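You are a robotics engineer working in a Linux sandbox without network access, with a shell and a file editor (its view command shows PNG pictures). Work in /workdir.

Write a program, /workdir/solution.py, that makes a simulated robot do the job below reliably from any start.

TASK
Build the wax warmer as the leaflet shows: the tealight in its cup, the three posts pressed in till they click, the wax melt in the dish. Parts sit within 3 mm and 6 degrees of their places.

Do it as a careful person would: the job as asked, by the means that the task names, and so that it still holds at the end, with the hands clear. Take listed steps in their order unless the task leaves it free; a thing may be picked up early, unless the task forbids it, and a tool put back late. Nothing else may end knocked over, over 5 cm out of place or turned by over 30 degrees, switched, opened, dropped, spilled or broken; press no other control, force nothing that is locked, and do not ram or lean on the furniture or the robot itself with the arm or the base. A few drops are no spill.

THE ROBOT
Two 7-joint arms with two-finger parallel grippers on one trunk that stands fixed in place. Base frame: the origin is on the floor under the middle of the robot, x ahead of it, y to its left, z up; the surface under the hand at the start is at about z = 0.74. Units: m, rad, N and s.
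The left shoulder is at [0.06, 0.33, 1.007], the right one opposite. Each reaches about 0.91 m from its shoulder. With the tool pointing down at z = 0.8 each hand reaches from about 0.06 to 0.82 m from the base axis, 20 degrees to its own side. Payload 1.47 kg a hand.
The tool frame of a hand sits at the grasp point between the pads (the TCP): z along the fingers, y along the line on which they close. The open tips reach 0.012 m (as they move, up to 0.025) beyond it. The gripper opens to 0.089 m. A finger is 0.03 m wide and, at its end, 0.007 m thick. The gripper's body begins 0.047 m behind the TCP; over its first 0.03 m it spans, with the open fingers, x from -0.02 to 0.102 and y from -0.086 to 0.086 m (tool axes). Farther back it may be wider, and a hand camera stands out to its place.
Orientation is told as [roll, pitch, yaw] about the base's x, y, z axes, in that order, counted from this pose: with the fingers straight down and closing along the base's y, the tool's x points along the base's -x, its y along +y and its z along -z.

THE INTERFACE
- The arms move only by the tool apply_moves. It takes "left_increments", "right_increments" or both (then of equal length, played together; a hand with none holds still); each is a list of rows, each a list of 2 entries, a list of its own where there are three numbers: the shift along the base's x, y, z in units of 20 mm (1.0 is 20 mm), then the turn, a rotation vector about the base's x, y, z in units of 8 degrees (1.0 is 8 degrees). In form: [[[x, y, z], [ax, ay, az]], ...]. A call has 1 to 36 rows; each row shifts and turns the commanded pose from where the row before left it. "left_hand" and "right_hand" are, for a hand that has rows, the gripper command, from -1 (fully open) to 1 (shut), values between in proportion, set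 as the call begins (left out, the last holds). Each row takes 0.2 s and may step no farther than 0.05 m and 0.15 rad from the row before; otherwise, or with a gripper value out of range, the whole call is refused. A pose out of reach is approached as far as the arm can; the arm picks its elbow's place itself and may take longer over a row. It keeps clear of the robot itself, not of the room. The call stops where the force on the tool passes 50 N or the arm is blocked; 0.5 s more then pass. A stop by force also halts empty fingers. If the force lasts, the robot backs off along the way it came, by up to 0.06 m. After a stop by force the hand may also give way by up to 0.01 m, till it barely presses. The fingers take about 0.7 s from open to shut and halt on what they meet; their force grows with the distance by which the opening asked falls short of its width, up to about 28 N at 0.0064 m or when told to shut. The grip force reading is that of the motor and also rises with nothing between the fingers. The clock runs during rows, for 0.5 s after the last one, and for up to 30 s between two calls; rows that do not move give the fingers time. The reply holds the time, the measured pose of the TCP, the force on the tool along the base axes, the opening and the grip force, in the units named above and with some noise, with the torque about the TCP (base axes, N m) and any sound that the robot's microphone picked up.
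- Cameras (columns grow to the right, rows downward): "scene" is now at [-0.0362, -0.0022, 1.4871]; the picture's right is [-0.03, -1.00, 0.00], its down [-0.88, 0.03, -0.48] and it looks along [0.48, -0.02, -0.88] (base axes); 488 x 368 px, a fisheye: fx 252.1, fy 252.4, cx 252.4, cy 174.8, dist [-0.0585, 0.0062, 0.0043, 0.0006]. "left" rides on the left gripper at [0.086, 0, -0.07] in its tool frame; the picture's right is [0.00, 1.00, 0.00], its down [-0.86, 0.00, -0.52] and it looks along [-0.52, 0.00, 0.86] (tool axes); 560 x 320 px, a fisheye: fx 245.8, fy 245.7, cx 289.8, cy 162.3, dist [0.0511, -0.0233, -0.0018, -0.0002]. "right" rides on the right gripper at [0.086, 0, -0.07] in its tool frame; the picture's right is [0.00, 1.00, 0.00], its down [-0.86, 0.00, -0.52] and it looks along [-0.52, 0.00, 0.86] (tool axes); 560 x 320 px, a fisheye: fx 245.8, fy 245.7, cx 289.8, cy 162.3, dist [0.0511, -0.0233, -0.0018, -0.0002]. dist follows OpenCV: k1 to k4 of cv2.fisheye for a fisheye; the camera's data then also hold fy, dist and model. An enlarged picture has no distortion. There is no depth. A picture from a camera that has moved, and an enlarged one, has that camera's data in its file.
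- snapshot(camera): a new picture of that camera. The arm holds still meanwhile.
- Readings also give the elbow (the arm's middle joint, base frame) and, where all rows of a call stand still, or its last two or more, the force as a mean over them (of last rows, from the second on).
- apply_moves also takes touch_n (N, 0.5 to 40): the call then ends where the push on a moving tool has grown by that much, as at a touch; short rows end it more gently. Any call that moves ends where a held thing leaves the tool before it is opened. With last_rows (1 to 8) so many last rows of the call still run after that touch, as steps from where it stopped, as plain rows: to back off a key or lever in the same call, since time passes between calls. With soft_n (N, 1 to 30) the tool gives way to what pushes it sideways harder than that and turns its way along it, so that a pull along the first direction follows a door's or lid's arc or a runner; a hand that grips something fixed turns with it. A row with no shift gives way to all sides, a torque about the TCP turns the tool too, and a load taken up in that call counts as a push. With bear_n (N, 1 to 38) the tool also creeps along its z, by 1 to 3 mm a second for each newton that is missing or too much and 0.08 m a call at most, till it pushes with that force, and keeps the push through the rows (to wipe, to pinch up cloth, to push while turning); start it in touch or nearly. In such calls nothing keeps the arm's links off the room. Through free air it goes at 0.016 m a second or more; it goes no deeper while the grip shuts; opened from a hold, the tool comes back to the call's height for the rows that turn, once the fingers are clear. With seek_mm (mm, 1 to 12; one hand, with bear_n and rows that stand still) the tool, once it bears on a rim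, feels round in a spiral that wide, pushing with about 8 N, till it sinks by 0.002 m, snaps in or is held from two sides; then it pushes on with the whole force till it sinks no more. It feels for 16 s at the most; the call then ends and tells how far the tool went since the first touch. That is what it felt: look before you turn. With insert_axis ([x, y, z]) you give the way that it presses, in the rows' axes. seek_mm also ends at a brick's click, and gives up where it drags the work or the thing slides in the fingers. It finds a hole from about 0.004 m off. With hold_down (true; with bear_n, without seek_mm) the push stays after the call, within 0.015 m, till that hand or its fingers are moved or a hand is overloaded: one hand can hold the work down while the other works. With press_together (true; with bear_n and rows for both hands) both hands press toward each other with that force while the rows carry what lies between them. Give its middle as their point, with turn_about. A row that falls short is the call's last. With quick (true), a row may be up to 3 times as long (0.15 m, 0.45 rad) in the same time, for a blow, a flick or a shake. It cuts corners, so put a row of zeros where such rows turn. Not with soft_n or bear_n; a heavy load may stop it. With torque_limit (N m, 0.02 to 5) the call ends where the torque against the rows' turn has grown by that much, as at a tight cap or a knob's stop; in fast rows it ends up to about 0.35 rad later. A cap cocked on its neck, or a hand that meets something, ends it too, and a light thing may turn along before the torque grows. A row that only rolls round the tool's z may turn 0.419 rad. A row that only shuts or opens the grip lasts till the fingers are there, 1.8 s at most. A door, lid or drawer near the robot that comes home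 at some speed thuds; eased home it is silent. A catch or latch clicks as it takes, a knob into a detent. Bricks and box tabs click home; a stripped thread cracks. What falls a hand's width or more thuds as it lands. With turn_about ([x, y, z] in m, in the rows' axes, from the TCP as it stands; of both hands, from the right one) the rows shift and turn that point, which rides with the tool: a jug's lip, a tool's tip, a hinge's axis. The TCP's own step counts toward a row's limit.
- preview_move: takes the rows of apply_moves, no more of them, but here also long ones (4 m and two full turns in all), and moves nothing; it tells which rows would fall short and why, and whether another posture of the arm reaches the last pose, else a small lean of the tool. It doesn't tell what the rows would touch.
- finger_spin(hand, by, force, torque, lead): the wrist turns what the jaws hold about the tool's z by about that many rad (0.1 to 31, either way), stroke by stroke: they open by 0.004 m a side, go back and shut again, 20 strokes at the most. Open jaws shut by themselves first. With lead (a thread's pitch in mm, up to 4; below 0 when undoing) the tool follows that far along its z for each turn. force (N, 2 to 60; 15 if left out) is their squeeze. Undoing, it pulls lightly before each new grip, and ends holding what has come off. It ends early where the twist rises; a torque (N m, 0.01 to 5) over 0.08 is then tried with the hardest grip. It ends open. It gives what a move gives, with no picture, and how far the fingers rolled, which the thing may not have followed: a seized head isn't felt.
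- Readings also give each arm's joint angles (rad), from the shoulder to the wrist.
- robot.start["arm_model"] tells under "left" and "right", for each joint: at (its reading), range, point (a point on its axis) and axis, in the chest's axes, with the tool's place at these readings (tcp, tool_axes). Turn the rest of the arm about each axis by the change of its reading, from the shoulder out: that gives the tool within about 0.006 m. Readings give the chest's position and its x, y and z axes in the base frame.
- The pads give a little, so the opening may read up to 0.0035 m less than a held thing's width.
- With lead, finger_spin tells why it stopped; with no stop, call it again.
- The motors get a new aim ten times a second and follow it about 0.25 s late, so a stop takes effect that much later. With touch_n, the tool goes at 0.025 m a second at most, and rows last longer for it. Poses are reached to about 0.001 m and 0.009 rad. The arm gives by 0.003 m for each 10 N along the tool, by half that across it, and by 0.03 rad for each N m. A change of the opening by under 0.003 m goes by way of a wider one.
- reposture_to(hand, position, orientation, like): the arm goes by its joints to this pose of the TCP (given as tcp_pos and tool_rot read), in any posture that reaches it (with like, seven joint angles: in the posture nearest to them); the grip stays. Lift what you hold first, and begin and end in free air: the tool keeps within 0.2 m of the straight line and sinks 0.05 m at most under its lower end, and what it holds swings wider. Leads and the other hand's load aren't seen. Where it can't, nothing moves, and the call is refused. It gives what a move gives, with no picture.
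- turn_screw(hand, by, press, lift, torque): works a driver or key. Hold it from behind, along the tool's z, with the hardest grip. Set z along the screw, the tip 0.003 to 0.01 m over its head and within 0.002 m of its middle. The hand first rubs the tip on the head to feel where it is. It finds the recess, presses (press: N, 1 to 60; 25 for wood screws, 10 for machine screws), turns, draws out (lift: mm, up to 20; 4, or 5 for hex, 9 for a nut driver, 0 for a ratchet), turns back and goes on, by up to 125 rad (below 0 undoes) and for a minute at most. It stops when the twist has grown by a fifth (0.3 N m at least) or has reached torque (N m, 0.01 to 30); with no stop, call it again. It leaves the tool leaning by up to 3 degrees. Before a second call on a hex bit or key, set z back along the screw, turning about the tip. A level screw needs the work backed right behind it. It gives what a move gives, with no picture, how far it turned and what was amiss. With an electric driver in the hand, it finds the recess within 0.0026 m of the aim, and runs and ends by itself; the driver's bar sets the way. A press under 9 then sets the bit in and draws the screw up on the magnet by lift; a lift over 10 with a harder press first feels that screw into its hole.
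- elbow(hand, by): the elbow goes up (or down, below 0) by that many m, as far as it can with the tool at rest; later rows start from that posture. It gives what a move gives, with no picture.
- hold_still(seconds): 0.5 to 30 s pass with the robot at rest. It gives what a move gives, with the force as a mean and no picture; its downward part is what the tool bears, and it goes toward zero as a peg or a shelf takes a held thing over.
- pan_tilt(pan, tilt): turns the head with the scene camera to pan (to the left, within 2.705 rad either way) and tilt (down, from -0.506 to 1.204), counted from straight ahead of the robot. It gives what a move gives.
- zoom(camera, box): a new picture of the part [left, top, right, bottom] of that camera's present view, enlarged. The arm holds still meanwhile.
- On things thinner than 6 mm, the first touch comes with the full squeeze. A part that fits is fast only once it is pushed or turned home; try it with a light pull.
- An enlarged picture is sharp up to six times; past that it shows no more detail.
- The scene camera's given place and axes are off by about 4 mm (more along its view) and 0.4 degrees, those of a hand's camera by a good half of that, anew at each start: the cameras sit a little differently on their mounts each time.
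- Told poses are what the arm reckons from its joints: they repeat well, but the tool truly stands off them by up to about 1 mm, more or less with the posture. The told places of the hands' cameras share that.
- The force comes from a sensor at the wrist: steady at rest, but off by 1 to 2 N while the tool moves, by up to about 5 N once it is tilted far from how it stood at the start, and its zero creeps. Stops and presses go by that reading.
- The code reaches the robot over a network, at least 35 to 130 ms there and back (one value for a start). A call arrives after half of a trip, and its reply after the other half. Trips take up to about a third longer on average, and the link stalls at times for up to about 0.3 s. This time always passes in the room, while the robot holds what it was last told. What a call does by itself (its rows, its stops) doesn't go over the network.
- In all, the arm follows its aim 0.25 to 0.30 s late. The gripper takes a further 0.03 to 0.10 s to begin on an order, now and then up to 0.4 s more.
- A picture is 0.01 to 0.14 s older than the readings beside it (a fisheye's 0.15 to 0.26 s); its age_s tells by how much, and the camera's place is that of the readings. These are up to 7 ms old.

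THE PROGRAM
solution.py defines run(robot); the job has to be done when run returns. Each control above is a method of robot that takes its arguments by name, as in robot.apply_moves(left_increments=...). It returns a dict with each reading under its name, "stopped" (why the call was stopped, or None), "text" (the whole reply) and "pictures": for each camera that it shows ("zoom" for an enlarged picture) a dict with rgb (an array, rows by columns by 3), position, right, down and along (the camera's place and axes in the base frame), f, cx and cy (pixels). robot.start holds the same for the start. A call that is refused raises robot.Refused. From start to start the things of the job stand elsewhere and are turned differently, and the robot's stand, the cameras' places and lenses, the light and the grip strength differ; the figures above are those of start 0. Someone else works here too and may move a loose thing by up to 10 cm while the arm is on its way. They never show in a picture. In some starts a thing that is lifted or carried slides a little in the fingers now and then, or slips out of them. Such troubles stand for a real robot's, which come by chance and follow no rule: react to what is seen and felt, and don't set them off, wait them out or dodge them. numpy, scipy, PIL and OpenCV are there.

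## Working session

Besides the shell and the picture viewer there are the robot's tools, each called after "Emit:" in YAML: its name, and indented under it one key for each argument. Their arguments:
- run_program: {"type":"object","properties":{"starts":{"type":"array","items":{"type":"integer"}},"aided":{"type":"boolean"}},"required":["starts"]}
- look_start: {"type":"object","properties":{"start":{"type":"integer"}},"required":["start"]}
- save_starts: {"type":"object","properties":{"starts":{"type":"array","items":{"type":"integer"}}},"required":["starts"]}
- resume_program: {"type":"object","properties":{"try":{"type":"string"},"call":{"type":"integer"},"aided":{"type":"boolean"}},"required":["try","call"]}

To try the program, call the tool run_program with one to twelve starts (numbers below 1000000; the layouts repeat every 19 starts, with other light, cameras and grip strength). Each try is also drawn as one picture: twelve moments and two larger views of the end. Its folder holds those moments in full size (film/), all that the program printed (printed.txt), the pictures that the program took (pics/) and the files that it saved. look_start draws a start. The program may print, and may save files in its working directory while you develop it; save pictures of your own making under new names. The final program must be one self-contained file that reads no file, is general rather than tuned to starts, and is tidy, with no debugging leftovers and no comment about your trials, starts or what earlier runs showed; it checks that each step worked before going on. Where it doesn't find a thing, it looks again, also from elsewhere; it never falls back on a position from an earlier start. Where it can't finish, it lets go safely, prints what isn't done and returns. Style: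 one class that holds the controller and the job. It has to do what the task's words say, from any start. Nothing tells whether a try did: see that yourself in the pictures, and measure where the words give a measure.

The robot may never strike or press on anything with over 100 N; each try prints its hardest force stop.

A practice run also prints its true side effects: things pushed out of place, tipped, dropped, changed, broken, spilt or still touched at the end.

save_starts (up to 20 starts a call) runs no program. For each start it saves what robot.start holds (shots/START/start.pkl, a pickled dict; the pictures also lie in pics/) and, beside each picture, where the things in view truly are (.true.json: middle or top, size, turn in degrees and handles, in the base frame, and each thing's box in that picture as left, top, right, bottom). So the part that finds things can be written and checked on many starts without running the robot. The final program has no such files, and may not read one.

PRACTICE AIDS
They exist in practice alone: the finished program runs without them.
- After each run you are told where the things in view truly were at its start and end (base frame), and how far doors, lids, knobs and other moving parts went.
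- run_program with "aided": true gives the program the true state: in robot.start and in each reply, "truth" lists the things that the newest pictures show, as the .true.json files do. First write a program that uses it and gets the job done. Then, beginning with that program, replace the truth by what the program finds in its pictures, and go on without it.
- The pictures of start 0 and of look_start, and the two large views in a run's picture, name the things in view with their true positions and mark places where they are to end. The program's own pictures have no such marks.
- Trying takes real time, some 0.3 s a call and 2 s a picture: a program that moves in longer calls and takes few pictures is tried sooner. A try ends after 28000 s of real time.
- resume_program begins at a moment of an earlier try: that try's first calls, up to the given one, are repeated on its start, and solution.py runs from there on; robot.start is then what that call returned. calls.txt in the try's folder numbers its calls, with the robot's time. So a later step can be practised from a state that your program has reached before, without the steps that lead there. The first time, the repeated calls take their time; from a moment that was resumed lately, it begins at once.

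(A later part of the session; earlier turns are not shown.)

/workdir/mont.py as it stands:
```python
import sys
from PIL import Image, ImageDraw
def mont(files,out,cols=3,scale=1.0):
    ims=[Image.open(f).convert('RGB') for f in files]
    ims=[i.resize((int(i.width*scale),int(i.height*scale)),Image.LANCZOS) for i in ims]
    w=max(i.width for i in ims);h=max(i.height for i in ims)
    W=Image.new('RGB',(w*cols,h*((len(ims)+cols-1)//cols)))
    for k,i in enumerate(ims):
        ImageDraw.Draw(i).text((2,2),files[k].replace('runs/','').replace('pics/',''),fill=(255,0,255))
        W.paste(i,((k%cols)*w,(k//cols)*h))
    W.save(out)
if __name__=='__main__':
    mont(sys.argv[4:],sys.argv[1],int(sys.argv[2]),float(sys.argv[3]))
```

```bash
cd /workdir && sed -n 330,680p src/g_job.py
```

```text
    def base_in(self, view):
        """The base's pose as a view shows it, near where it is known to be, and its score."""
        return search("base", [pointed(self.base.frame, UP)], self.seen_past(view, self.base), 0.012,
                      freedom((3, 3, 1), (0.05, 0.05, 3)), self.shape_of(self.base))

    def measure_base(self, hand):
        """Renews the base's pose from where the hand is now."""
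        top = max([26 * MM] + [part.seat[2] for part in self.parts if part.seat is not None])
        view = self.hand_view(hand, transform(self.base.frame, UP * (top + 26 * MM) / 2), 0.085)
        frame, score = self.base_in(view)
        self.note("base", score, part=Record(kind="base", frame=frame), view=view, shape=self.shape_of(self.base))  # DEBUG
        self.base_is_lost = score < FOUND
        if self.base_is_lost:
            raise Setback("the base isn't where it was")
        self.note_pose(self.base, frame)

    def side_view(self, hand, part, middle):
        """What the idle hand sees of a held part, brought into line with the base if that shows."""
        idle, = HANDS.keys() - {hand}
        camera = self.aim[idle] @ CAMERA_MOUNT
        self.parked.discard(idle)
        with suppress(Setback):
            self.move(idle, [pointed(camera, unit(middle - camera[:3, 3])) @ inverse(CAMERA_MOUNT)])
        view = self.hand_view(idle, middle - 0.025 * UP, 0.09)
        view.screens.append(gripper_screen(shifted(self.tool(hand), self.bias[hand]), self.opening(hand)))
        frame, score = self.base_in(view)
        self.note("sidebase", score, np.round(difference(frame, self.base.frame)[0] / MM, 1))  # DEBUG
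        if score > FOUND:
            view.frame = shifted(view.frame, difference(frame, self.base.frame)[0])
        return self.seen_past(view, part)

    def measure_grasp(self, hand, part, grasp):
        """Where the tool is in the held part's frame, as the part may have slid in the fingers."""
        middle = transform(self.tool(hand) @ inverse(grasp), middle_of(part.kind))
        own = self.hand_view(hand, middle, size_of(part.kind) + 0.02)
        side = self.side_view(hand, part, middle)
        self.keep("held", kind=part.kind, own=own, side=side, grasp=grasp, hand=hand)  # DEBUG
        part.frame = held_pose(part.kind, own.tool @ inverse(grasp), own, side)
        self.note("held", *LAST, np.round(difference(own.tool @ inverse(grasp), part.frame)[0] / MM, 1), part=part, view=own)  # DEBUG
        self.note("side", part=part, view=side)  # DEBUG
        return inverse(part.frame) @ own.tool

    # ------------------------------------------------------------------------ planning

    def placements(self, kind, goal, grasp):
        """The tool poses that put a part down at a goal, raised where the fingers must stay higher."""
        fingertips = transform(grasp, pad_points(KINDS[kind].width * MM))[:, 2].min()
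        gap = max(0.0, KINDS[kind].guard * MM - fingertips) if goal.seat is not None else 0.0
        frame = goal.frame if goal.seat is None else self.base.frame @ pose(goal.seat + gap * UP)
        return frame @ turns_of(KINDS[kind].step) @ grasp, gap

    def fits(self, part, tool, play, strict):
        """Whether the gripper has room to close and open there."""
        width = KINDS[part.kind].width * MM
        points = np.concatenate([pad_points(width), gripper_points(width + play)])
        return self.is_clear(transform(tool, points), part, *((play / 2 - 2.6 * MM, 0.5 * MM) if strict else (-0.3 * MM, -4 * MM)))

    def plan(self, part, goals, hands):
        """The easiest hand, grasp, goal and placement by which the part gets to one of the goals."""
        poses, costs = grasps(part.kind)
        picks = part.frame @ poses
        for failed in part.failed:
            costs = costs + 4.0 * (np.abs(picks[:, :3, 1] @ failed[:3, 1]) > 0.93)
        has_room = cache(lambda k, strict: self.fits(part, picks[k], 0.011, strict))
        for goal, strict, hand in product(goals, (True, False), hands):
            efforts = costs + strain(self.arms[hand], picks)
            usable = [k for k in np.flatnonzero(np.isfinite(efforts)) if has_room(k, strict)]
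            if not usable:
                continue
            places = np.array([self.placements(part.kind, goal, poses[k])[0] for k in usable])
            efforts = efforts[usable, None] + strain(self.arms[hand], places)
            verdicts, followed = {}, 0
            for row, column in zip(*np.unravel_index(np.argsort(efforts, axis=None), efforts.shape)):
                if np.isinf(efforts[row, column]) or followed > 150:
                    break
                pick, place = picks[usable[row]], places[row, column]
                key = tuple(np.round(place, 4).flat)
                if key not in verdicts:
                    verdicts[key] = self.fits(part, place, 0.006, strict) and self.can_follow(hand, [shifted(place, 0.05 * UP), place])
                if verdicts[key]:
                    followed += 1
                    if self.can_follow(hand, [shifted(pick, 0.05 * UP), pick, shifted(place, 0.05 * UP), place]):
                        self.note("plan", hand, strict, followed, round(efforts[row, column], 1), "lean", round(angle(-pick[:3, 2], UP)), round(angle(-place[:3, 2], UP)), "cost", costs[usable[row]])  # DEBUG
                        return Record(hand=hand, grasp=poses[usable[row]], goal=goal, place=place)
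        return None

    def seats_for(self, part):
        """The free seats for a part on the base, those farthest from the robot first."""
        seats = [seat for seat in np.array(SEATS[part.kind]) * MM
                 if not any(np.array_equal(seat, other.seat) for other in self.parts)]
        return [Record(seat=seat) for seat in sorted(seats, key=lambda seat: -transform(self.base.frame, seat)[0])]

    def free_places(self, part):
        """Goals on the bare table, within easy reach of both hands, to put a part down for a new grip."""
        tilts = [-90] if part.kind == "post" else [90, 103] if part.frame[2, 2] < -0.4 else [0, 20, 40]
        stances = [pose(turn=(0, np.radians(tilt), 0)) @ pose(-middle_of(part.kind)) for tilt in tilts]
        spots = np.array(list(product(np.arange(0.34, 0.7, 0.04), np.arange(-0.32, 0.33, 0.04), [TABLE_Z])))
        spots = sorted((spot for spot in spots if self.is_clear(spot + skin("base") + 0.003 * UP, None, 0.015, 0.0)),
                       key=lambda spot: np.hypot(spot[0] - 0.52, spot[1] / 2))
        return [Record(seat=None, frame=pose(spot - UP * lowest_point(part.kind, stance)) @ yawed(turn) @ stance)
                for turn, stance, spot in product((0, 50, -50, 100, -100), stances, spots[:6:2])]

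    def way_out(self, part):
        """The free slide that leaves the most room to grip a part. A lying post only slides lengthwise."""
        points, picks = transform(part.frame, skin(part.kind)), part.frame @ grasps(part.kind)[0]

        def room(slide):
            swept = np.concatenate([points + share * slide for share in (0.3, 0.6, 1)])
            return (self.is_clear(swept + 0.003 * UP, part, -0.002, 0.0),
                    sum(self.fits(part, shifted(pick, slide), 0.011, True) for pick in picks if pick[2, 2] < -0.8))

        turns = turns_of(180 if part.kind == "post" else 45)[:, :3, :3]
        return max(turns @ unit(part.frame[:3, 2] * (1, 1, 0)) * 0.045, key=room)

    # ------------------------------------------------------------------------ handling a part

    def lower(self, hand, path, touch, beyond=0.0, step=0.002):
        """Goes by feel along a path, and that far beyond it. Gives the height by which it stays above."""
        *waypoints, goal = path
        self.aim[hand] = self.tool(hand)
        self.move(hand, [*waypoints, shifted(goal, -beyond * UP)], step=step, touch=touch)
        return self.tool(hand)[2, 3] + self.bias[hand][2] - goal[2, 3]

    def pick_up(self, hand, part, grasp):
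        width = KINDS[part.kind].width * MM
        outward = part.frame[:3, 2] if part.frame[2, 2] > 0.85 else UP
        away = outward * (0.058 if part.kind == "post" else APPROACH)
        self.travel(hand, shifted(part.frame @ grasp, away), width + 0.011)
        view = self.seen_past(self.hand_view(hand, self.middle(part), size_of(part.kind) + 0.015), part)
        frame, score = search(part.kind, [part.frame], view, 0.004, freedom((1, 1, 0.3), 0.7))
        self.note("check", score, part=Record(kind=part.kind, frame=frame), view=view)  # DEBUG
        if score < LIKELY:
            part.decoys = [self.middle(part)]
            raise Setback(f"the {part.kind} has moved")
        part.frame, pick = frame, frame @ grasp
        part.failed.append(pick)
        if self.lower(hand, [shifted(pick, away), pick], touch=4, step=0.003) > 0.003:
            raise Setback(f"the fingers met something beside the {part.kind}")
        self.move(hand, [], opening=0.0)
        self.note("grip", self.opening(hand), self.readings[f"{hand}_grip_force"], np.round(difference(pick, shifted(self.tool(hand), self.bias[hand]))[0] / MM, 1), self.readings[f"{hand}_contact_force"])  # DEBUG
        self.check_hold(hand, part)
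        part.failed.pop()
        part.pressed = False
        self.move(hand, [shifted(pick, APPROACH * outward)], step=0.008)

    def holds(self, hand, part):
        return self.readings[f"{hand}_grip_force"] > 5 and abs(self.opening(hand) + MM - KINDS[part.kind].width * MM) < 0.004

    def check_hold(self, hand, part):
        if not self.holds(hand, part):
            raise Setback(f"the {part.kind} isn't between the fingers")

    def carry(self, hand, part, grasp, place):
        """Takes the held part low over the table, and up and over its goal at the end."""
        slide = SLIDE * extent(part.kind)[1]
        held = [transform(inverse(grasp), skin(part.kind)) - sunk * place[2, :3] for sunk in (0, slide)]
        body = np.concatenate([gripper_points(KINDS[part.kind].width * MM), *held])
        level = shifted(place, UP * (self.aim[hand][2, 3] - place[2, 3]))
        try:
            self.follow(hand, self.route(self.aim[hand], level, body, part), shifted(place, (APPROACH + slide) * UP), 0.025)
        finally:
            part.frame = self.tool(hand) @ inverse(grasp)
        self.check_hold(hand, part)

    def line_up(self, hand, part, plan):
        """Looks at the held part and at its goal till the one is right above the other."""
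        for _ in range(4):
            if plan.goal.seat is not None:
                self.measure_base(hand)
            plan.grasp = self.measure_grasp(hand, part, plan.grasp)
            places, gap = self.placements(part.kind, plan.goal, plan.grasp)
            places = sorted(places, key=lambda place: np.linalg.norm(difference(plan.place, place)[1]))
            place = next((place for place in places
                          if self.fits(part, place, 0.006, False) and self.can_follow(hand, [place])), None)
            if place is None:
                raise Setback(f"the {part.kind} can't be put in as it is held")
            shift, turn = difference(plan.place, place)
            plan.place = place
            if np.linalg.norm(shift[:2]) < 0.005 and np.linalg.norm(turn) < 0.07:
                return gap
            self.carry(hand, part, plan.grasp, place)
        raise Setback(f"the {part.kind} keeps shifting")

    def push_in(self, hand, part, path):
        """Presses the held post into its socket, on and on while it goes in. Tells whether it is home."""
        self.sounds = ""
        for force in (8, 12, 15):
            short, path = self.lower(hand, path, touch=force, beyond=0.006), path[-1:]
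            self.note("down", "post", "gap", 0, "short", round(short / MM, 1), self.sounds, self.readings[f"{hand}_contact_force"])  # DEBUG
            part.pressed = "snap" in self.sounds or "click" in self.sounds
            if part.pressed or not -0.004 < short < 0.0115:
                break
        return part.pressed

    def put_down(self, hand, part, plan):
        """Lowers the held part onto its goal by feel; a post is pressed till it clicks."""
        self.carry(hand, part, plan.grasp, plan.place)
        for _ in range(3):
            gap = self.line_up(hand, part, plan)
            self.move(hand, [shifted(plan.place, 0.022 * UP)], step=0.004)
            path = [shifted(plan.place, 0.02 * UP), plan.place]
            if part.kind == "post" and plan.goal.seat is not None and gap < MM:
                is_down = self.push_in(hand, part, path)
            else:
                is_down = self.lower(hand, path, touch=4, beyond=0.0 if gap > MM else 0.002) < 0.0025
                self.note("down", is_down, "gap", round(gap / MM, 1), "short", round((self.tool(hand)[2, 3] + self.bias[hand][2] - plan.place[2, 3]) / MM, 1), self.readings[f"{hand}_contact_force"])  # DEBUG
            if is_down or not self.move(hand, [shifted(plan.place, APPROACH * UP)], step=0.002, touch=5):
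                return self.let_go(hand)
        raise Setback(f"the {part.kind} doesn't go in")

    def let_go(self, hand):
        self.move(hand, [], opening=self.opening(hand) + 0.0065)
        self.move(hand, [shifted(self.aim[hand], self.bias[hand] + 0.055 * UP)], step=0.012)

    def put_back(self, hand, part, grasp, origin):
        """Frees the hand after a setback: what it holds goes back, or at least down till it rests."""
        with suppress(Setback):
            if self.holds(hand, part):
                return self.put_down(hand, part, Record(grasp=grasp, goal=Record(seat=None, frame=origin), place=origin @ grasp))
        with suppress(Setback):
            if self.holds(hand, part):
                self.lower(hand, [self.aim[hand]], touch=3, beyond=self.aim[hand][2, 3] - TABLE_Z)
        self.let_go(hand)

    def bring(self, part):
        """One go at bringing a part to its seat, or to where it can be gripped better."""
        if self.base_is_lost:
            self.find(self.base)
            self.base_is_lost = False
        hand = self.find(part)
        seats = self.seats_for(part)
        astray = transform(self.base.frame, seats[0].seat + middle_of(part.kind)) - self.middle(part)
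        if part.kind == "melt" and np.linalg.norm(astray) < 0.025 and not part.pressed:
            return self.press(hand, part, astray * (1, 1, 0), 3)
        hands = sorted(HANDS, key=lambda other: other != hand)
        plan = self.plan(part, seats, hands) or self.plan(part, self.free_places(part), hands)
        if plan is None:
            return self.press(hand, part, self.way_out(part), 3)
        self.work_with(plan.hand)
        origin = part.frame
        try:
            self.pick_up(plan.hand, part, plan.grasp)
            origin = part.frame
            self.put_down(plan.hand, part, plan)
        except Setback:
            self.put_back(plan.hand, part, plan.grasp, origin)
            raise

    def look_at_seat(self, part, seat):
        """Gives the hand that looked and how far the part is off its seat, if it sits level there."""
        middle = transform(self.base.frame, seat + middle_of(part.kind))
        hand = self.go_look(part, middle, 0.2)
        self.measure_base(hand)
        expected = self.base.frame @ pose(seat)
        view = self.seen_past(self.hand_view(hand, middle, size_of(part.kind) + 0.02), part)
        self.keep("seat", kind=part.kind, view=view, expected=expected)  # DEBUG
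        frame, score = search(part.kind, expected @ turns_of(KINDS[part.kind].step)[:3], view, 0.006, freedom((3, 3, 1), 3))
        shift, tilt = frame[:3, 3] - expected[:3, 3], angle(frame[:3, 2], expected[:3, 2])
        self.note("seated", score, np.round(shift / MM, 1), round(tilt, 1), part=Record(kind=part.kind, frame=frame), view=view)  # DEBUG
        if score < FOUND or tilt > 5 or np.linalg.norm(shift) > 0.006:
            raise Setback(f"the {part.kind} isn't in its seat")
        part.frame = frame
        return hand, shift

    def press(self, hand, part, slide, force):
        """Presses on the part's top with shut fingers and slides it along."""
        top = np.append(self.middle(part)[:2], transform(part.frame, skin(part.kind))[:, 2].max())
        tools = [hand_pose(top, heading, lean) @ pose((0.3 * lean * MM, 0, -tip_reach(0)))
                 for heading, lean in product(range(0, 360, 15), (0, 15, 30, 45))]
        for tool in sorted(tools, key=lambda tool: float(strain(self.arms[hand], tool))):
            points = transform(tool, gripper_points(0))
            if self.is_clear(np.concatenate([points, points + slide]), part, MM, 0) and self.can_follow(hand, [tool]):
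                break
        else:
            raise Setback(f"the fingers can't get at the {part.kind}")
        self.travel(hand, shifted(tool, 0.015 * UP), 0.0)
        self.move(hand, [])
        self.lower(hand, [tool], touch=force, beyond=0.014, step=0.001)
        self.note("press", slide, round(angle(-tool[:3, 2], UP)), self.readings[f"{hand}_contact_force"])  # DEBUG
        start = shifted(self.aim[hand], self.bias[hand] - 0.8 * MM * UP)
        self.move(hand, [start, shifted(start, slide)], step=max(0.5 * MM, np.linalg.norm(slide) / 25), touch=10)
        self.move(hand, [shifted(self.aim[hand], 0.04 * UP)], step=0.012)
        part.frame, part.pressed = shifted(part.frame, slide), True

    def settle(self, part):
        """Checks that the part sits right. A post that hasn't clicked is pressed; the melt is centred."""
        if not self.is_at_base(part):
            return
        seat = min((goal.seat for goal in self.seats_for(part)),
                   key=lambda seat: np.linalg.norm(transform(self.base.frame, seat) - part.frame[:3, 3]))
        for tolerance in (1.3 * MM, 1.6 * MM, 2 * MM, 2.8 * MM):
            hand, shift = self.look_at_seat(part, seat)
            if part.kind == "post" and not part.pressed:
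                self.press(hand, part, np.zeros(3), 9)
            elif part.kind == "melt" and np.linalg.norm(shift[:2]) > tolerance:
                self.press(hand, part, -shift * (1, 1, 0), 2)
            elif part.kind == "post" or np.linalg.norm(shift) < 2.8 * MM:
                part.seat = seat
                return
        raise Setback(f"the {part.kind} doesn't sit right")

    # ------------------------------------------------------------------------ the whole job

    def get_ready(self):
        """Learns how the cameras sit and what stands where."""
        for hand in HANDS:
            self.park(hand)
            self.calibrate_hand_camera(hand)
        self.call("pan_tilt", pan=0, tilt=0.85)
        views = self.scene_views()
        tint = chart(views)
        self.relief = relief(tint, covered_by([], None))
        if self.spot(self.base, views, tint, []):
            rough = self.base.frame
            with suppress(Setback):
                self.inspect(self.base, self.middle(self.base))
                self.cameras["scene"].correction = pose(difference(rough, self.base.frame)[0] @ views[0].frame[:3, :3])
                self.base_is_lost = False
        self.survey(self.base)
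        self.holders = [part.frame for part in self.parts if part.kind == "post" and part.frame is not None]

    def attempt(self, step, *arguments):
        try:
            step(*arguments)
        except Setback as setback:
            print(f"Setback: {setback}")
            self.note("SETBACK", setback)  # DEBUG

    def install(self, part):
        for _ in range(TRIES):
            self.attempt(self.bring, part)
            self.attempt(self.settle, part)
            if part.seat is not None:
                return True
        return False

    def build(self):
        self.attempt(self.get_ready)
        if all(self.install(part) for part in self.parts):
            print("The wax warmer is built.")
        else:
            print("Not done: not in place are", ", ".join(part.kind for part in self.parts if part.seat is None))
        for hand in HANDS:
            self.attempt(self.park, hand)


def run(robot):
    WaxWarmerJob(robot).build()
```

```bash
cd /workdir && cat debug_tail.py h_drop.py brief.sh ed.py t6.py; cat runs/029_start102/log.txt | head -120
```

```text
# ---- DEBUG
import time as _time, traceback as _tb
_NAMES={'warmer base':'base','amber candle cup':'cup','white tealight':'tealight','three-armed ring':'ring','melt dish':'dish','flower wax melt':'melt','brass post':'post'}
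_L=open('log.txt','w'); _T0=_time.time(); _N=[0,0]
np.set_printoptions(precision=3,suppress=True,linewidth=200)
def _note(self,*a,part=None,view=None,shape=None):
    a=[round(x,2) if isinstance(x,float) and abs(x)>0.1 else x for x in a]
    if part is not None and part.frame is not None:
        f=part.frame; c=transform(f,middle_of(part.kind))
        T=[t for t in (self.readings.get('truth') or []) if _NAMES.get(t['name'])==part.kind]
        if T:
            t=min(T,key=lambda t:np.linalg.norm(c-t['centre']))
            if part.kind=='ring': c=min((transform(f@yawed(y),(0.011,0,0.005)) for y in(0,120,240)),key=lambda p:np.linalg.norm(p-t['centre']))
            a+=['| err',np.round((c-t['centre'])*1000,1),'tilt',round(angle(f[:3,2],UP),1),t['tilt']]
            per={'base':120,'ring':120,'melt':45}.get(part.kind)
            if per: a+=['yaw',round((np.degrees(np.arctan2(f[1,0],f[0,0]))-t['yaw']-90+per/2)%per-per/2,1)]
        else: a+=['| at',c,round(angle(f[:3,2],UP),1)]
        if view is not None:
            im=np.clip(view.rgb,0,255).astype(np.uint8)
            for p in seen_edges(shape or SHAPES[part.kind],f,view)[1]: cv2.circle(im,tuple(int(v) for v in np.round(p*16)),16,(0,255,0),-1,cv2.LINE_AA,4)
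            _N[0]+=1; cv2.imwrite(f'v{_N[0]:03d}_{a[0]}.jpg',im[...,::-1]); a.append(f'v{_N[0]:03d}')
    print(f'{_time.time()-_T0:.0f}s c{_N[1]}',*a,file=_L,flush=True)
WaxWarmerJob.note=_note
_call=WaxWarmerJob.call
def _c(self,control,**k):
    _N[1]+=1
    r=_call(self,control,**k)
    if r.get('heard'): self.note('heard',r['heard'])
    return r
WaxWarmerJob.call=_c
import pickle as _pk
def _keep(self,name,**k):
    def pack(v):
        if isinstance(v,Record) and hasattr(v,'rgb'):
            d={a:b for a,b in vars(v).items() if a!='screens'}; d['rgb']=cv2.imencode('.png',np.uint8(np.round(v.rgb)))[1]; return d
        return v
    d={a:pack(b) for a,b in k.items()}
    d['parts']=[(p.kind,p.frame,p.seat) for p in (self.base,*self.parts)]
    d['readings']={a:b for a,b in self.readings.items() if a!='pictures'}; d['bias']=self.bias
    _pk.dump(d,open(f'k{_N[1]:03d}_{name}.pkl','wb'))
WaxWarmerJob.keep=_keep
_LASTT={}
_call2=WaxWarmerJob.call
def _c2(self,control,**k):
    r=_call2(self,control,**k)
    T=r.get('truth') or []
    if r.get('pictures'):
        for n in {t['name'] for t in T}: _LASTT[n]=[t for t in T if t['name']==n]
    return r
WaxWarmerJob.call=_c2
def _verdict(self):
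    if not _LASTT: return
    self.call('snapshot',camera='scene')
    b=np.array(_LASTT['warmer base'][0]['centre']); out=[]; ok=True
    for n,k in _NAMES.items():
        for t in _LASTT.get(n,[]) if k!='base' else []:
            d=(np.array(t['centre'])-b)*1000; r=np.hypot(*d[:2])-{'post':44,'ring':11}.get(k,0)
            z=(t['centre'][2]-dict(cup=.7735,tealight=.782,post=.812,ring=.849,dish=.859,melt=.867)[k])*1000
            out.append(f"{k[:2]} {r:.1f},{z:.0f},{t['tilt']}"); ok&=np.hypot(r,z)<3 and t['tilt']<6
    self.note('VERDICT','OK' if ok else 'FAIL',' '.join(out),'t',self.readings['time'])
def run(robot):
    J=WaxWarmerJob(robot)
    try: J.build(); _verdict(J)
    except Exception: J.note('CRASH',_tb.format_exc())
_print=print
def print(*a,**k):
    if k or not str(a[0]).startswith('Setback'): _print(*a,**k)
import os,re as _re
_rng=np.random.default_rng()
PLAN=dict(cup=None,tealight=None,ring=None,dish=None,melt=None)
_DROPPED=set()
_carry=WaxWarmerJob.carry; _move=WaxWarmerJob.move
def _carry2(self,hand,part,grasp,place):
    self._drop=part if id(part) not in _DROPPED and part.kind in PLAN else None
    try: _carry(self,hand,part,grasp,place)
    finally: self._drop=None
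def _move2(self,hand,path,step=0.04,opening=None,touch=None):
    part=getattr(self,'_drop',None)
    if part is None or len(path)<3: return _move(self,hand,path,step,opening,touch)
    _DROPPED.add(id(part)); self._drop=None; SHARE=PLAN[part.kind]
    P=[self.aim[hand],*steps_along([self.aim[hand]]+[shifted(g,-self.bias[hand]) for g in path],step)]
    n=int(np.clip(len(P)-_rng.integers(1,5) if SHARE is None else _rng.uniform(*SHARE)*len(P),1,len(P)-1))
    _move(self,hand,[shifted(g,self.bias[hand]) for g in P[:n]],step+0.001)
    _move(self,hand,[shifted(g,self.bias[hand]) for g in P[n:n+3]],step+0.001,opening=self.opening(hand)+0.008)
    self.call('snapshot',camera='scene'); self.call('snapshot',camera=hand)
    b=self.base.frame[:3,3]
    self.note('DROP',part.kind,n,len(P),[(np.round((t['centre']-b)*1000),t['tilt']) for t in self.readings.get('truth',[]) if _NAMES.get(t['name'])==part.kind and (part.kind!='post' or t['tilt']>2)])
    raise Setback('drop')
WaxWarmerJob.carry=_carry2; WaxWarmerJob.move=_move2
#!/bin/bash
for d in "$@"; do echo "== $d $(tail -1 $d/log.txt | cut -d' ' -f1,2)"; python - $d <<'P'
import sys,re
for l in open(sys.argv[1]+'/log.txt'):
    w=l.split()
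    if len(w)<3 or not re.match(r'c\d+',w[1]): print(l.rstrip()[:170]); continue
    m=re.search(r'err \[(.*?)\] tilt (\S+) (\S+)',l); bad=False
    if m and w[2] not in('spot','side'): e=[abs(float(x)) for x in m[1].split()]; bad=max(e)>2.6 or abs(float(m[2])-float(m[3]))>3
    if m and w[2]=='spot': bad=max(abs(float(x)) for x in m[1].split())>15
    if w[2]=='spot' and float(w[4])<0.45: bad=True
    y=re.search(r'yaw (\S+)',l)
    if y and w[2] not in('spot','side') and abs(float(y[1]))>6: bad=True
    if w[2]=='down': bad=abs(float(w[7]))>2
    if w[2]=='plan': bad=w[4]=='False' or float(w[6])>5
    if w[2]=='heard': bad='snap' not in l
    if w[2] in('base','check','seated') and float(w[3])<0.42: bad=True
    if w[2]=='calibrate': bad=float(w[4])<0.8
    if w[2]=='held':
        s=re.search(r'\[(.*?)\]',l); bad|=max(abs(float(x)) for x in s[1].split())>2.5
    if bad or w[2] not in('spot','down','plan','heard','base','check','seated','calibrate','inspect','held','grip','side','sidebase'): print(re.sub(' +',' ',l.strip())[:170])
P
done
def sub(path, old, new):
    s=open(path).read(); assert s.count(old)==1,(path,old[:50],s.count(old)); open(path,'w').write(s.replace(old,new))
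def block(path, start, end, new):
    s=open(path).read(); i=s.index(start); j=s.index(end,i+1) if end else len(s); open(path,'w').write(s[:i]+new+s[j:])
A,B,C,D,E,F,G=['/workdir/src/'+n+'.py' for n in 'a_geom b_shapes c_cam d_fit e_find f_arm g_job'.split()]
from dev import *
rng=np.random.default_rng(0); E_={}
for f in sorted(glob.glob(sys.argv[1])):
    d,J,part=kept(f); h=d['hand']; own,side=unpack(d['own']),unpack(d['side']); k=d['kind']
    if len(sys.argv)>2 and k not in sys.argv[2]: continue
    own.screens=[gripper_screen(own.tool,J.opening(h))]; side.screens=own.screens+[gripper_screen(side.tool,WIDEST)]; side=J.seen_past(side,part)
    e0=own.tool@inverse(d['grasp']); t=time.time(); r0=truth_err(J,k,e0)
    for mode in (0,1):
        if mode and abs(r0[0][2])>3: continue
        e=shifted(e0,UP*mode*rng.uniform(0.1,0.3)*extent(k)[1])
        fr=held_pose(k,e,own,side); r=truth_err(J,k,fr); E_.setdefault((k,mode),[]).append([np.hypot(*r[0][:2]),abs(r[0][2]),abs(r[1]-r[2])])
        if np.abs(r[0]).max()>3 or abs(r[1]-r[2])>2.5: print(f[5:-9],k,mode,'nominal',*r0,'->',*LAST,*r,f'lean {angle(-own.tool[:3,2],UP):.0f} {time.time()-t:.1f}s',flush=True)
for k,v in E_.items(): print(k,len(v),np.round(np.mean(v,0),1),np.round(np.max(v,0),1))
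4s c3 calibrate left 0.9
8s c6 calibrate right 0.9
18s c11 spot base 0.6 | err [-7.1  2.2  0.5] tilt 0.4 0 yaw 0.3
25s c13 inspect left base 0.7 | err [-0.5 -0.5  0.9] tilt 0.1 0 yaw 0.5 v001
37s c19 spot cup 0.58 | err [-3.7  2.9  2.9] tilt 6.4 0
39s c19 spot tealight 0.68 | err [-1.1  5.2  1.2] tilt 3.7 0
50s c19 spot post 0.59 | err [ 0.1 -1.8 -0.4] tilt 0.8 0
52s c19 spot post 0.61 | err [ 0.3 -3.3 -0.4] tilt 2.2 0
54s c19 spot post 0.63 | err [ 0.2 -2.7 -0.4] tilt 1.1 0
57s c19 spot ring 0.68 | err [ 3.2 -1.   1.3] tilt 1.5 0 yaw 0.3
63s c19 spot dish 0.55 | err [2.3 1.8 0.6] tilt 1.8 0
66s c19 spot melt 0.77 | err [-3.4  3.7  6.5] tilt 31.3 0 yaw 1.9
89s c25 inspect right cup 0.73 | err [ 0.2 -0.4  0. ] tilt 0.1 0 v002
93s c25 plan right True 1 1.2 lean 0 0 cost 0.0
95s c27 check 0.75 | err [ 0.3 -0.3  0.5] tilt 0.1 0 v003
99s c29 grip 0.0456 28.1 [ 0.7 -0.6  0.3] [0.3, -0.2, 2.6]
107s c34 base 0.64 | err [-0.1 -0.6 -0.3] tilt 0.0 0 yaw 0.3 v004
112s c37 sidebase 0.63 [ 0.2 -0.2 -0.3]
118s c37 held 0.69 1.25 0,0,0 [ 0.1 -0.  -0.7] | err [-0.1 -0.6 -0.1] tilt 0.5 0 v005
118s c37 side | err [-0.1 -0.6 -0.1] tilt 0.5 0 v006
124s c39 down True gap 1.5 short -0.4 [0.3, -0.3, -0.2]
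134s c45 base 0.69 | err [-0.6 -0.8  1. ] tilt 0.0 0 yaw -0.3 v007
136s c46 seated 0.79 [-0.5  0.4  0.7] 0.3 | err [-0.1 -1.4  2.1] tilt 0.3 0 v008
153s c54 inspect right tealight 0.67 | err [-0.3 -0.3 -0.7] tilt 0.7 0 v009
154s c54 plan right True 1 1.0 lean 1 0 cost 0.0
157s c56 check 0.56 | err [-0.  -0.2 -0.2] tilt 0.2 0 v010
160s c58 grip 0.0376 27.7 [1.  0.5 0.5] [0.4, -0.4, -0.1]
169s c63 base 0.57 | err [-0.  -0.5 -0.5] tilt 0.0 0 yaw -0.6 v011
173s c66 sidebase 0.58 [ 0.6 -0.6 -1.4]
176s c66 held 0.66 1.33 0,0,0 [-1.3 -1.1 -0.9] | err [ 0.7 -1.1 -1.1] tilt 0.2 0 v012
176s c66 side | err [ 0.7 -1.1 -1.1] tilt 0.2 0 v013
182s c68 down True gap 3.8 short 0.1 [0.4, -0.2, 0.1]
191s c74 base 0.6 | err [-0.5 -0.5  0.9] tilt 0.0 0 yaw -0.3 v014
193s c75 seated 0.86 [ 0.1 -0.1  0.8] 0.1 | err [ 0.5 -0.6  1.5] tilt 0.1 0 v015
209s c83 inspect left post 0.72 | err [-1.3 -0.5 -0.1] tilt 0.6 0 v016
211s c83 plan left True 1 0.4 lean 1 0 cost 0.0
215s c86 check 0.63 | err [-1.6  0.  -0.3] tilt 0.4 0 v017
219s c88 grip 0.0096 28.1 [-0.7  0.6 -0.5] [0.1, 0.4, -0.2]
227s c93 base 0.66 | err [-0.4 -0.4  1. ] tilt 0.0 0 yaw -0.4 v018
232s c96 sidebase 0.52 [ 0.7 -0.8 -0.1]
237s c96 held 0.75 1.27 -2,0,0 [ 1.3 -0.5  1.6] | err [-1.   0.3  0.8] tilt 0.4 0 v019
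237s c96 side | err [-1.   0.3  0.8] tilt 0.4 0 v020
246s c98 down post gap 0 short 10.1  [0.0, 0.1, -0.5]
251s c99 heard snap
251s c99 down post gap 0 short -0.8 snap [-4.2, 2.1, 7.8]
261s c105 base 0.6 | err [-0.4 -0.4  0.9] tilt 0.0 0 yaw -0.4 v021
262s c106 seated 0.69 [ 0.3 -0.3 -0. ] 0.4 | err [ 0.4 -0.4  0.6] tilt 0.4 0 v022
275s c114 inspect left post 0.72 | err [-1.  -0.3 -0.2] tilt 0.6 0 v023
276s c114 plan left True 1 0.2 lean 1 0 cost 0.0
279s c116 check 0.61 | err [-1.7 -0.6 -0.4] tilt 0.3 0 v024
283s c118 grip 0.01 28.0 [-0.9  0.5  0.7] [0.2, -0.3, -0.1]
292s c123 base 0.61 | err [-0.3 -0.5  1.4] tilt 0.1 0 yaw -0.4 v025
297s c126 sidebase 0.49 [ 1.  -1.6  0.9]
312s c126 held 0.66 1.05 0,-3,0 [ 1.3 -0.5  1.2] | err [-0.5 -0.   1. ] tilt 0.7 1 v026
312s c126 side | err [-0.5 -0.   1. ] tilt 0.7 1 v027
319s c128 down post gap 0 short 10.2  [0.1, 0.2, -0.6]
322s c129 heard snap
322s c129 down post gap 0 short -0.0 snap [-3.9, 2.6, 9.3]
328s c135 base 0.57 | err [-0.5 -0.3  0.9] tilt 0.1 0 yaw -0.4 v028
329s c136 seated 0.69 [ 0.1 -0.1 -0.4] 0.2 | err [-0.3 -1.   0.1] tilt 0.3 0 v029
344s c144 inspect left post 0.7 | err [-1.1 -0.1 -0. ] tilt 0.5 0 v030
345s c144 plan left True 1 0.4 lean 1 0 cost 0.0
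347s c146 check 0.65 | err [-1.7 -0.1 -0.4] tilt 0.4 0 v031
352s c148 grip 0.01 28.3 [-0.2  0.6  0.3] [-0.5, -0.3, 0.0]
360s c153 base 0.58 | err [-0.5 -0.6  1.3] tilt 0.1 0 yaw -0.4 v032
364s c156 sidebase 0.51 [ 0.8 -1.4  0.7]
380s c156 held 0.60 1.26 0,0,0 [ 0.  -0.1  0.9] | err [-1.  -0.   0.3] tilt 0.4 1 v033
380s c156 side | err [-1.  -0.   0.3] tilt 0.4 1 v034
387s c158 down post gap 0 short 10.0  [0.2, 0.3, -0.4]
389s c159 heard snap
389s c159 down post gap 0 short -0.8 snap [-4.6, 3.1, 9.3]
396s c165 base 0.58 | err [-0.4 -0.5  0.9] tilt 0.1 0 yaw -0.3 v035
397s c166 seated 0.71 [-0.5  0.1 -0.8] 0.1 | err [-1.  -0.8 -0.2] tilt 0.1 0 v036
413s c174 inspect left ring 0.64 | err [-0.1 -0.5  0.9] tilt 0.2 0 yaw 0.3 v037
417s c174 plan left True 1 1.1 lean 0 0 cost 0.3
421s c177 check 0.68 | err [ 0.  -0.6  0.9] tilt 0.1 0 yaw 0.3 v038
424s c179 grip 0.0548 27.8 [ 0.1 -0.2 -0.6] [0.0, 0.3, -0.1]
432s c184 base 0.58 | err [-0.4 -0.4  1.4] tilt 0.0 0 yaw -0.3 v039
438s c187 sidebase 0.49 [ 0.3 -2.6  1.4]
447s c187 held 0.30 0.60 0,0,0 [ 0.1 -0.3 -0. ] | err [1.1 0.2 0.7] tilt 1.0 0 yaw -7.4 v040
447s c187 side | err [1.1 0.2 0.7] tilt 1.0 0 yaw -7.4 v041
452s c189 down False gap 0.0 short 12.6 [0.2, 0.2, 0.5]
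456s c191 base 0.59 | err [-0.7 -0.7  1.1] tilt 0.0 0 yaw -0.3 v042
459s c194 sidebase 0.49 [ 0.6 -1.6  0.7]
463s c194 held 0.31 0.59 -2,0,0 [ 0.2 -0.5  0.7] | err [0.4 0.1 1.3] tilt 0.6 0 yaw -5.9 v043
463s c194 side | err [0.4 0.1 1.3] tilt 0.6 0 yaw -5.9 v044
470s c196 down False gap 0.0 short 13.0 [-0.2, 0.4, 0.2]
473s c198 base 0.6 | err [-0.4 -0.5  1.1] tilt 0.0 0 yaw -0.3 v045
477s c201 sidebase 0.49 [ 0.7 -2.   0.9]
488s c201 held 0.34 0.66 0,0,0 [-0.   0.1 -0.1] | err [ 0.6 -0.1  0.9] tilt 0.3 0 yaw -6.0 v046
488s c201 side | err [ 0.6 -0.1  0.9] tilt 0.3 0 yaw -6.0 v047
495s c203 down False gap 0.0 short 12.7 [0.1, 0.2, 0.6]
508s c210 sidebase 0.0 [0. 0. 0.]
518s c210 held 0.33 0.61 0,0,0 [ 1.3 -0.2 -2. ] | err [-0.2  0.7  0.6] tilt 0.8 0 yaw -6.2 v048
518s c210 side | err [-0.2  0.7  0.6] tilt 0.8 0 yaw -6.2 v049
524s c212 down True gap 0.0 short 0.4 [0.2, 0.3, 0.1]
527s c214 SETBACK the ring doesn't go in
549s c223 inspect left ring 0.6 | err [ 0.2 -1.1  1. ] tilt 0.1 0 yaw -0.2 v050
549s c223 plan left True 1 1.1 lean 0 0 cost 0.3
555s c226 check 0.67 | err [ 0.3 -1.5  0.8] tilt 0.0 0 yaw -0.2 v051
558s c228 grip 0.0548 27.9 [ 0.7 -0.   0.6] [0.0, 0.3, 0.0]
566s c233 SETBACK stopped in row 12 (left hand): the held thing left the tool; the commanded pose is now the measured one
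574s c239 spot ring 0.7 | err [ 1.5 -1.4  1.3] tilt 1.5 0 yaw 0.0
579s c241 inspect left ring 0.62 | err [-0.  -1.2  1.1] tilt 0.2 0 yaw 0.0 v052
579s c241 plan left True 1 1.6 lean 0 0 cost 0.3
583s c244 check 0.67 | err [-0.  -1.4  0.8] tilt 0.1 0 yaw -0.0 v053
587s c246 grip 0.0544 27.5 [-0.4 -0.   0.1] [0.2, 0.8, 0.2]
594s c251 base 0.6 | err [-0.3 -0.6  1.1] tilt 0.1 0 yaw -0.3 v054
598s c254 sidebase 0.5 [ 0.7 -2.   0.5]
603s c254 held 0.60 1.22 0,0,0 [ 0.1 -0.   0.1] | err [ 0.1 -0.6  1. ] tilt 0.3 0 yaw -0.2 v055
603s c254 side | err [ 0.1 -0.6  1. ] tilt 0.3 0 yaw -0.2 v056
610s c256 down True gap 0.0 short -0.5 [-0.1, 0.7, 0.3]
615s c261 base 0.5 | err [-0.5 -0.4  0.9] tilt 0.0 0 yaw -0.2 v057
617s c262 seated 0.67 [ 0.5 -0.1 -0.2] 0.4 | err [-0.5 -0.4  1. ] tilt 0.3 0 yaw -0.1 v058
627s c270 inspect left dish 0.73 | err [ 0.6 -0.2  0.6] tilt 0.4 0 v059
628s c270 plan left True 1 1.0 lean 0 0 cost 0.0
631s c273 check 0.73 | err [ 0.  -0.3  0.7] tilt 0.2 0 v060
633s c275 grip 0.0572 27.3 [0.2 0.3 0.2] [-0.4, 0.4, -0.2]
642s c280 base 0.57 | err [-0.7 -0.4  0.8] tilt 0.1 0 yaw -0.2 v061
646s c283 sidebase 0.45 [ 0.6 -0.9  0.1]
```

```bash
cd /workdir && ls runs/029_start102 | grep -E 'v03[789]|v04[01]' ; python mont.py pics/m.png 2 0.7 runs/029_start102/v038* runs/029_start102/v040* runs/029_start102/v041* runs/029_start102/v055*; cat dev.py; sed -n 175,190p runs/029_start102/calls.txt | cut -c1-250
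```

```text
v037_inspect.jpg
v038_check.jpg
v039_base.jpg
v040_held.jpg
v041_side.jpg
import pickle,sys,glob,time,json
for f in sorted(glob.glob('/workdir/src/[a-g]_*.py')): exec(compile(open(f).read(),f,'exec'))
np.set_printoptions(precision=4,suppress=True,linewidth=200)
def draw(view,items,scale=1,gamma=1):
    im=(255*(np.clip(view.rgb,0,255)/255)**gamma).astype(np.uint8)
    im=cv2.resize(im,None,fx=scale,fy=scale,interpolation=cv2.INTER_CUBIC)
    for k,(sh,fr) in enumerate(items):
        _,px,n=seen_edges(sh,fr,view)
        for p in px: cv2.circle(im,tuple(int(a) for a in np.round(((p+0.5)*scale-0.5)*16)),16,[(0,255,0),(0,0,255),(255,0,0)][k%3],-1,cv2.LINE_AA,4)
    return im
def sheet(ims,cols,name='pics/m.png',size=None):
    if size: ims=[cv2.resize(i,(size,size),interpolation=cv2.INTER_AREA) for i in ims]
    ims=list(ims)+[ims[0]*0]*(-len(ims)%cols)
    cv2.imwrite(name,np.vstack([np.hstack(ims[i:i+cols]) for i in range(0,len(ims),cols)])[...,::-1])
NAMES={'warmer base':'base','amber candle cup':'cup','white tealight':'tealight','three-armed ring':'ring','melt dish':'dish','flower wax melt':'melt','brass post':'post'}
def true_pose(t):
    k=NAMES[t['name']]; F=pose(t['centre'])@yawed(t['yaw']+(90 if k in('base','ring') else 0))
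    return F@pose((-0.011 if k=='ring' else 0,0,-t['size'][2]/2))
def data(s): return pickle.load(open(glob.glob(f'/workdir/runs/0[01][901]_start{s}/d.pkl')[0],'rb'))
def unpack(v):
    v=Record(**v); v.rgb=np.float32(cv2.imdecode(v.rgb,1)); v.screens=[]; return v
def kept(f):
    d=pickle.load(open(f,'rb')); J=WaxWarmerJob.__new__(WaxWarmerJob); J.readings=d['readings']; J.holders=[]; J.bias=d['bias']
    J.base,*J.parts=[Record(kind=k,frame=fr,seat=s) for k,fr,s in d['parts']]
    part=next(p for p in J.parts if p.seat is None); return d,J,part
def truth_err(J,kind,f):
    c=transform(f,middle_of(kind)); T=[t for t in J.readings['truth'] if NAMES.get(t['name'])==kind]
    if not T: return None
    t=min(T,key=lambda t:np.linalg.norm(c-t['centre']))
    if kind=='ring': c=min((transform(f@yawed(y),(0.011,0,0.005)) for y in(0,120,240)),key=lambda p:np.linalg.norm(p-t['centre']))
    return np.round((c-t['centre'])*1000,1),round(angle(f[:3,2],UP),1),t['tilt']
def pic(path):
    d=json.load(open(path+'.json')); d['rgb']=cv2.imread(path+'.png')[...,::-1].copy(); return d
175 320.5 s apply_moves
176 321.6 s apply_moves
177 321.7 s zoom
178 324.9 s apply_moves
179 326.9 s apply_moves
180 328.7 s apply_moves
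181 330.1 s apply_moves
182 333.9 s apply_moves
183 335.1 s apply_moves
184 335.2 s zoom
185 335.5 s zoom
186 338.1 s apply_moves
187 338.2 s zoom
188 343.7 s apply_moves
189 345.9 s apply_moves
190 348.3 s apply_moves
```

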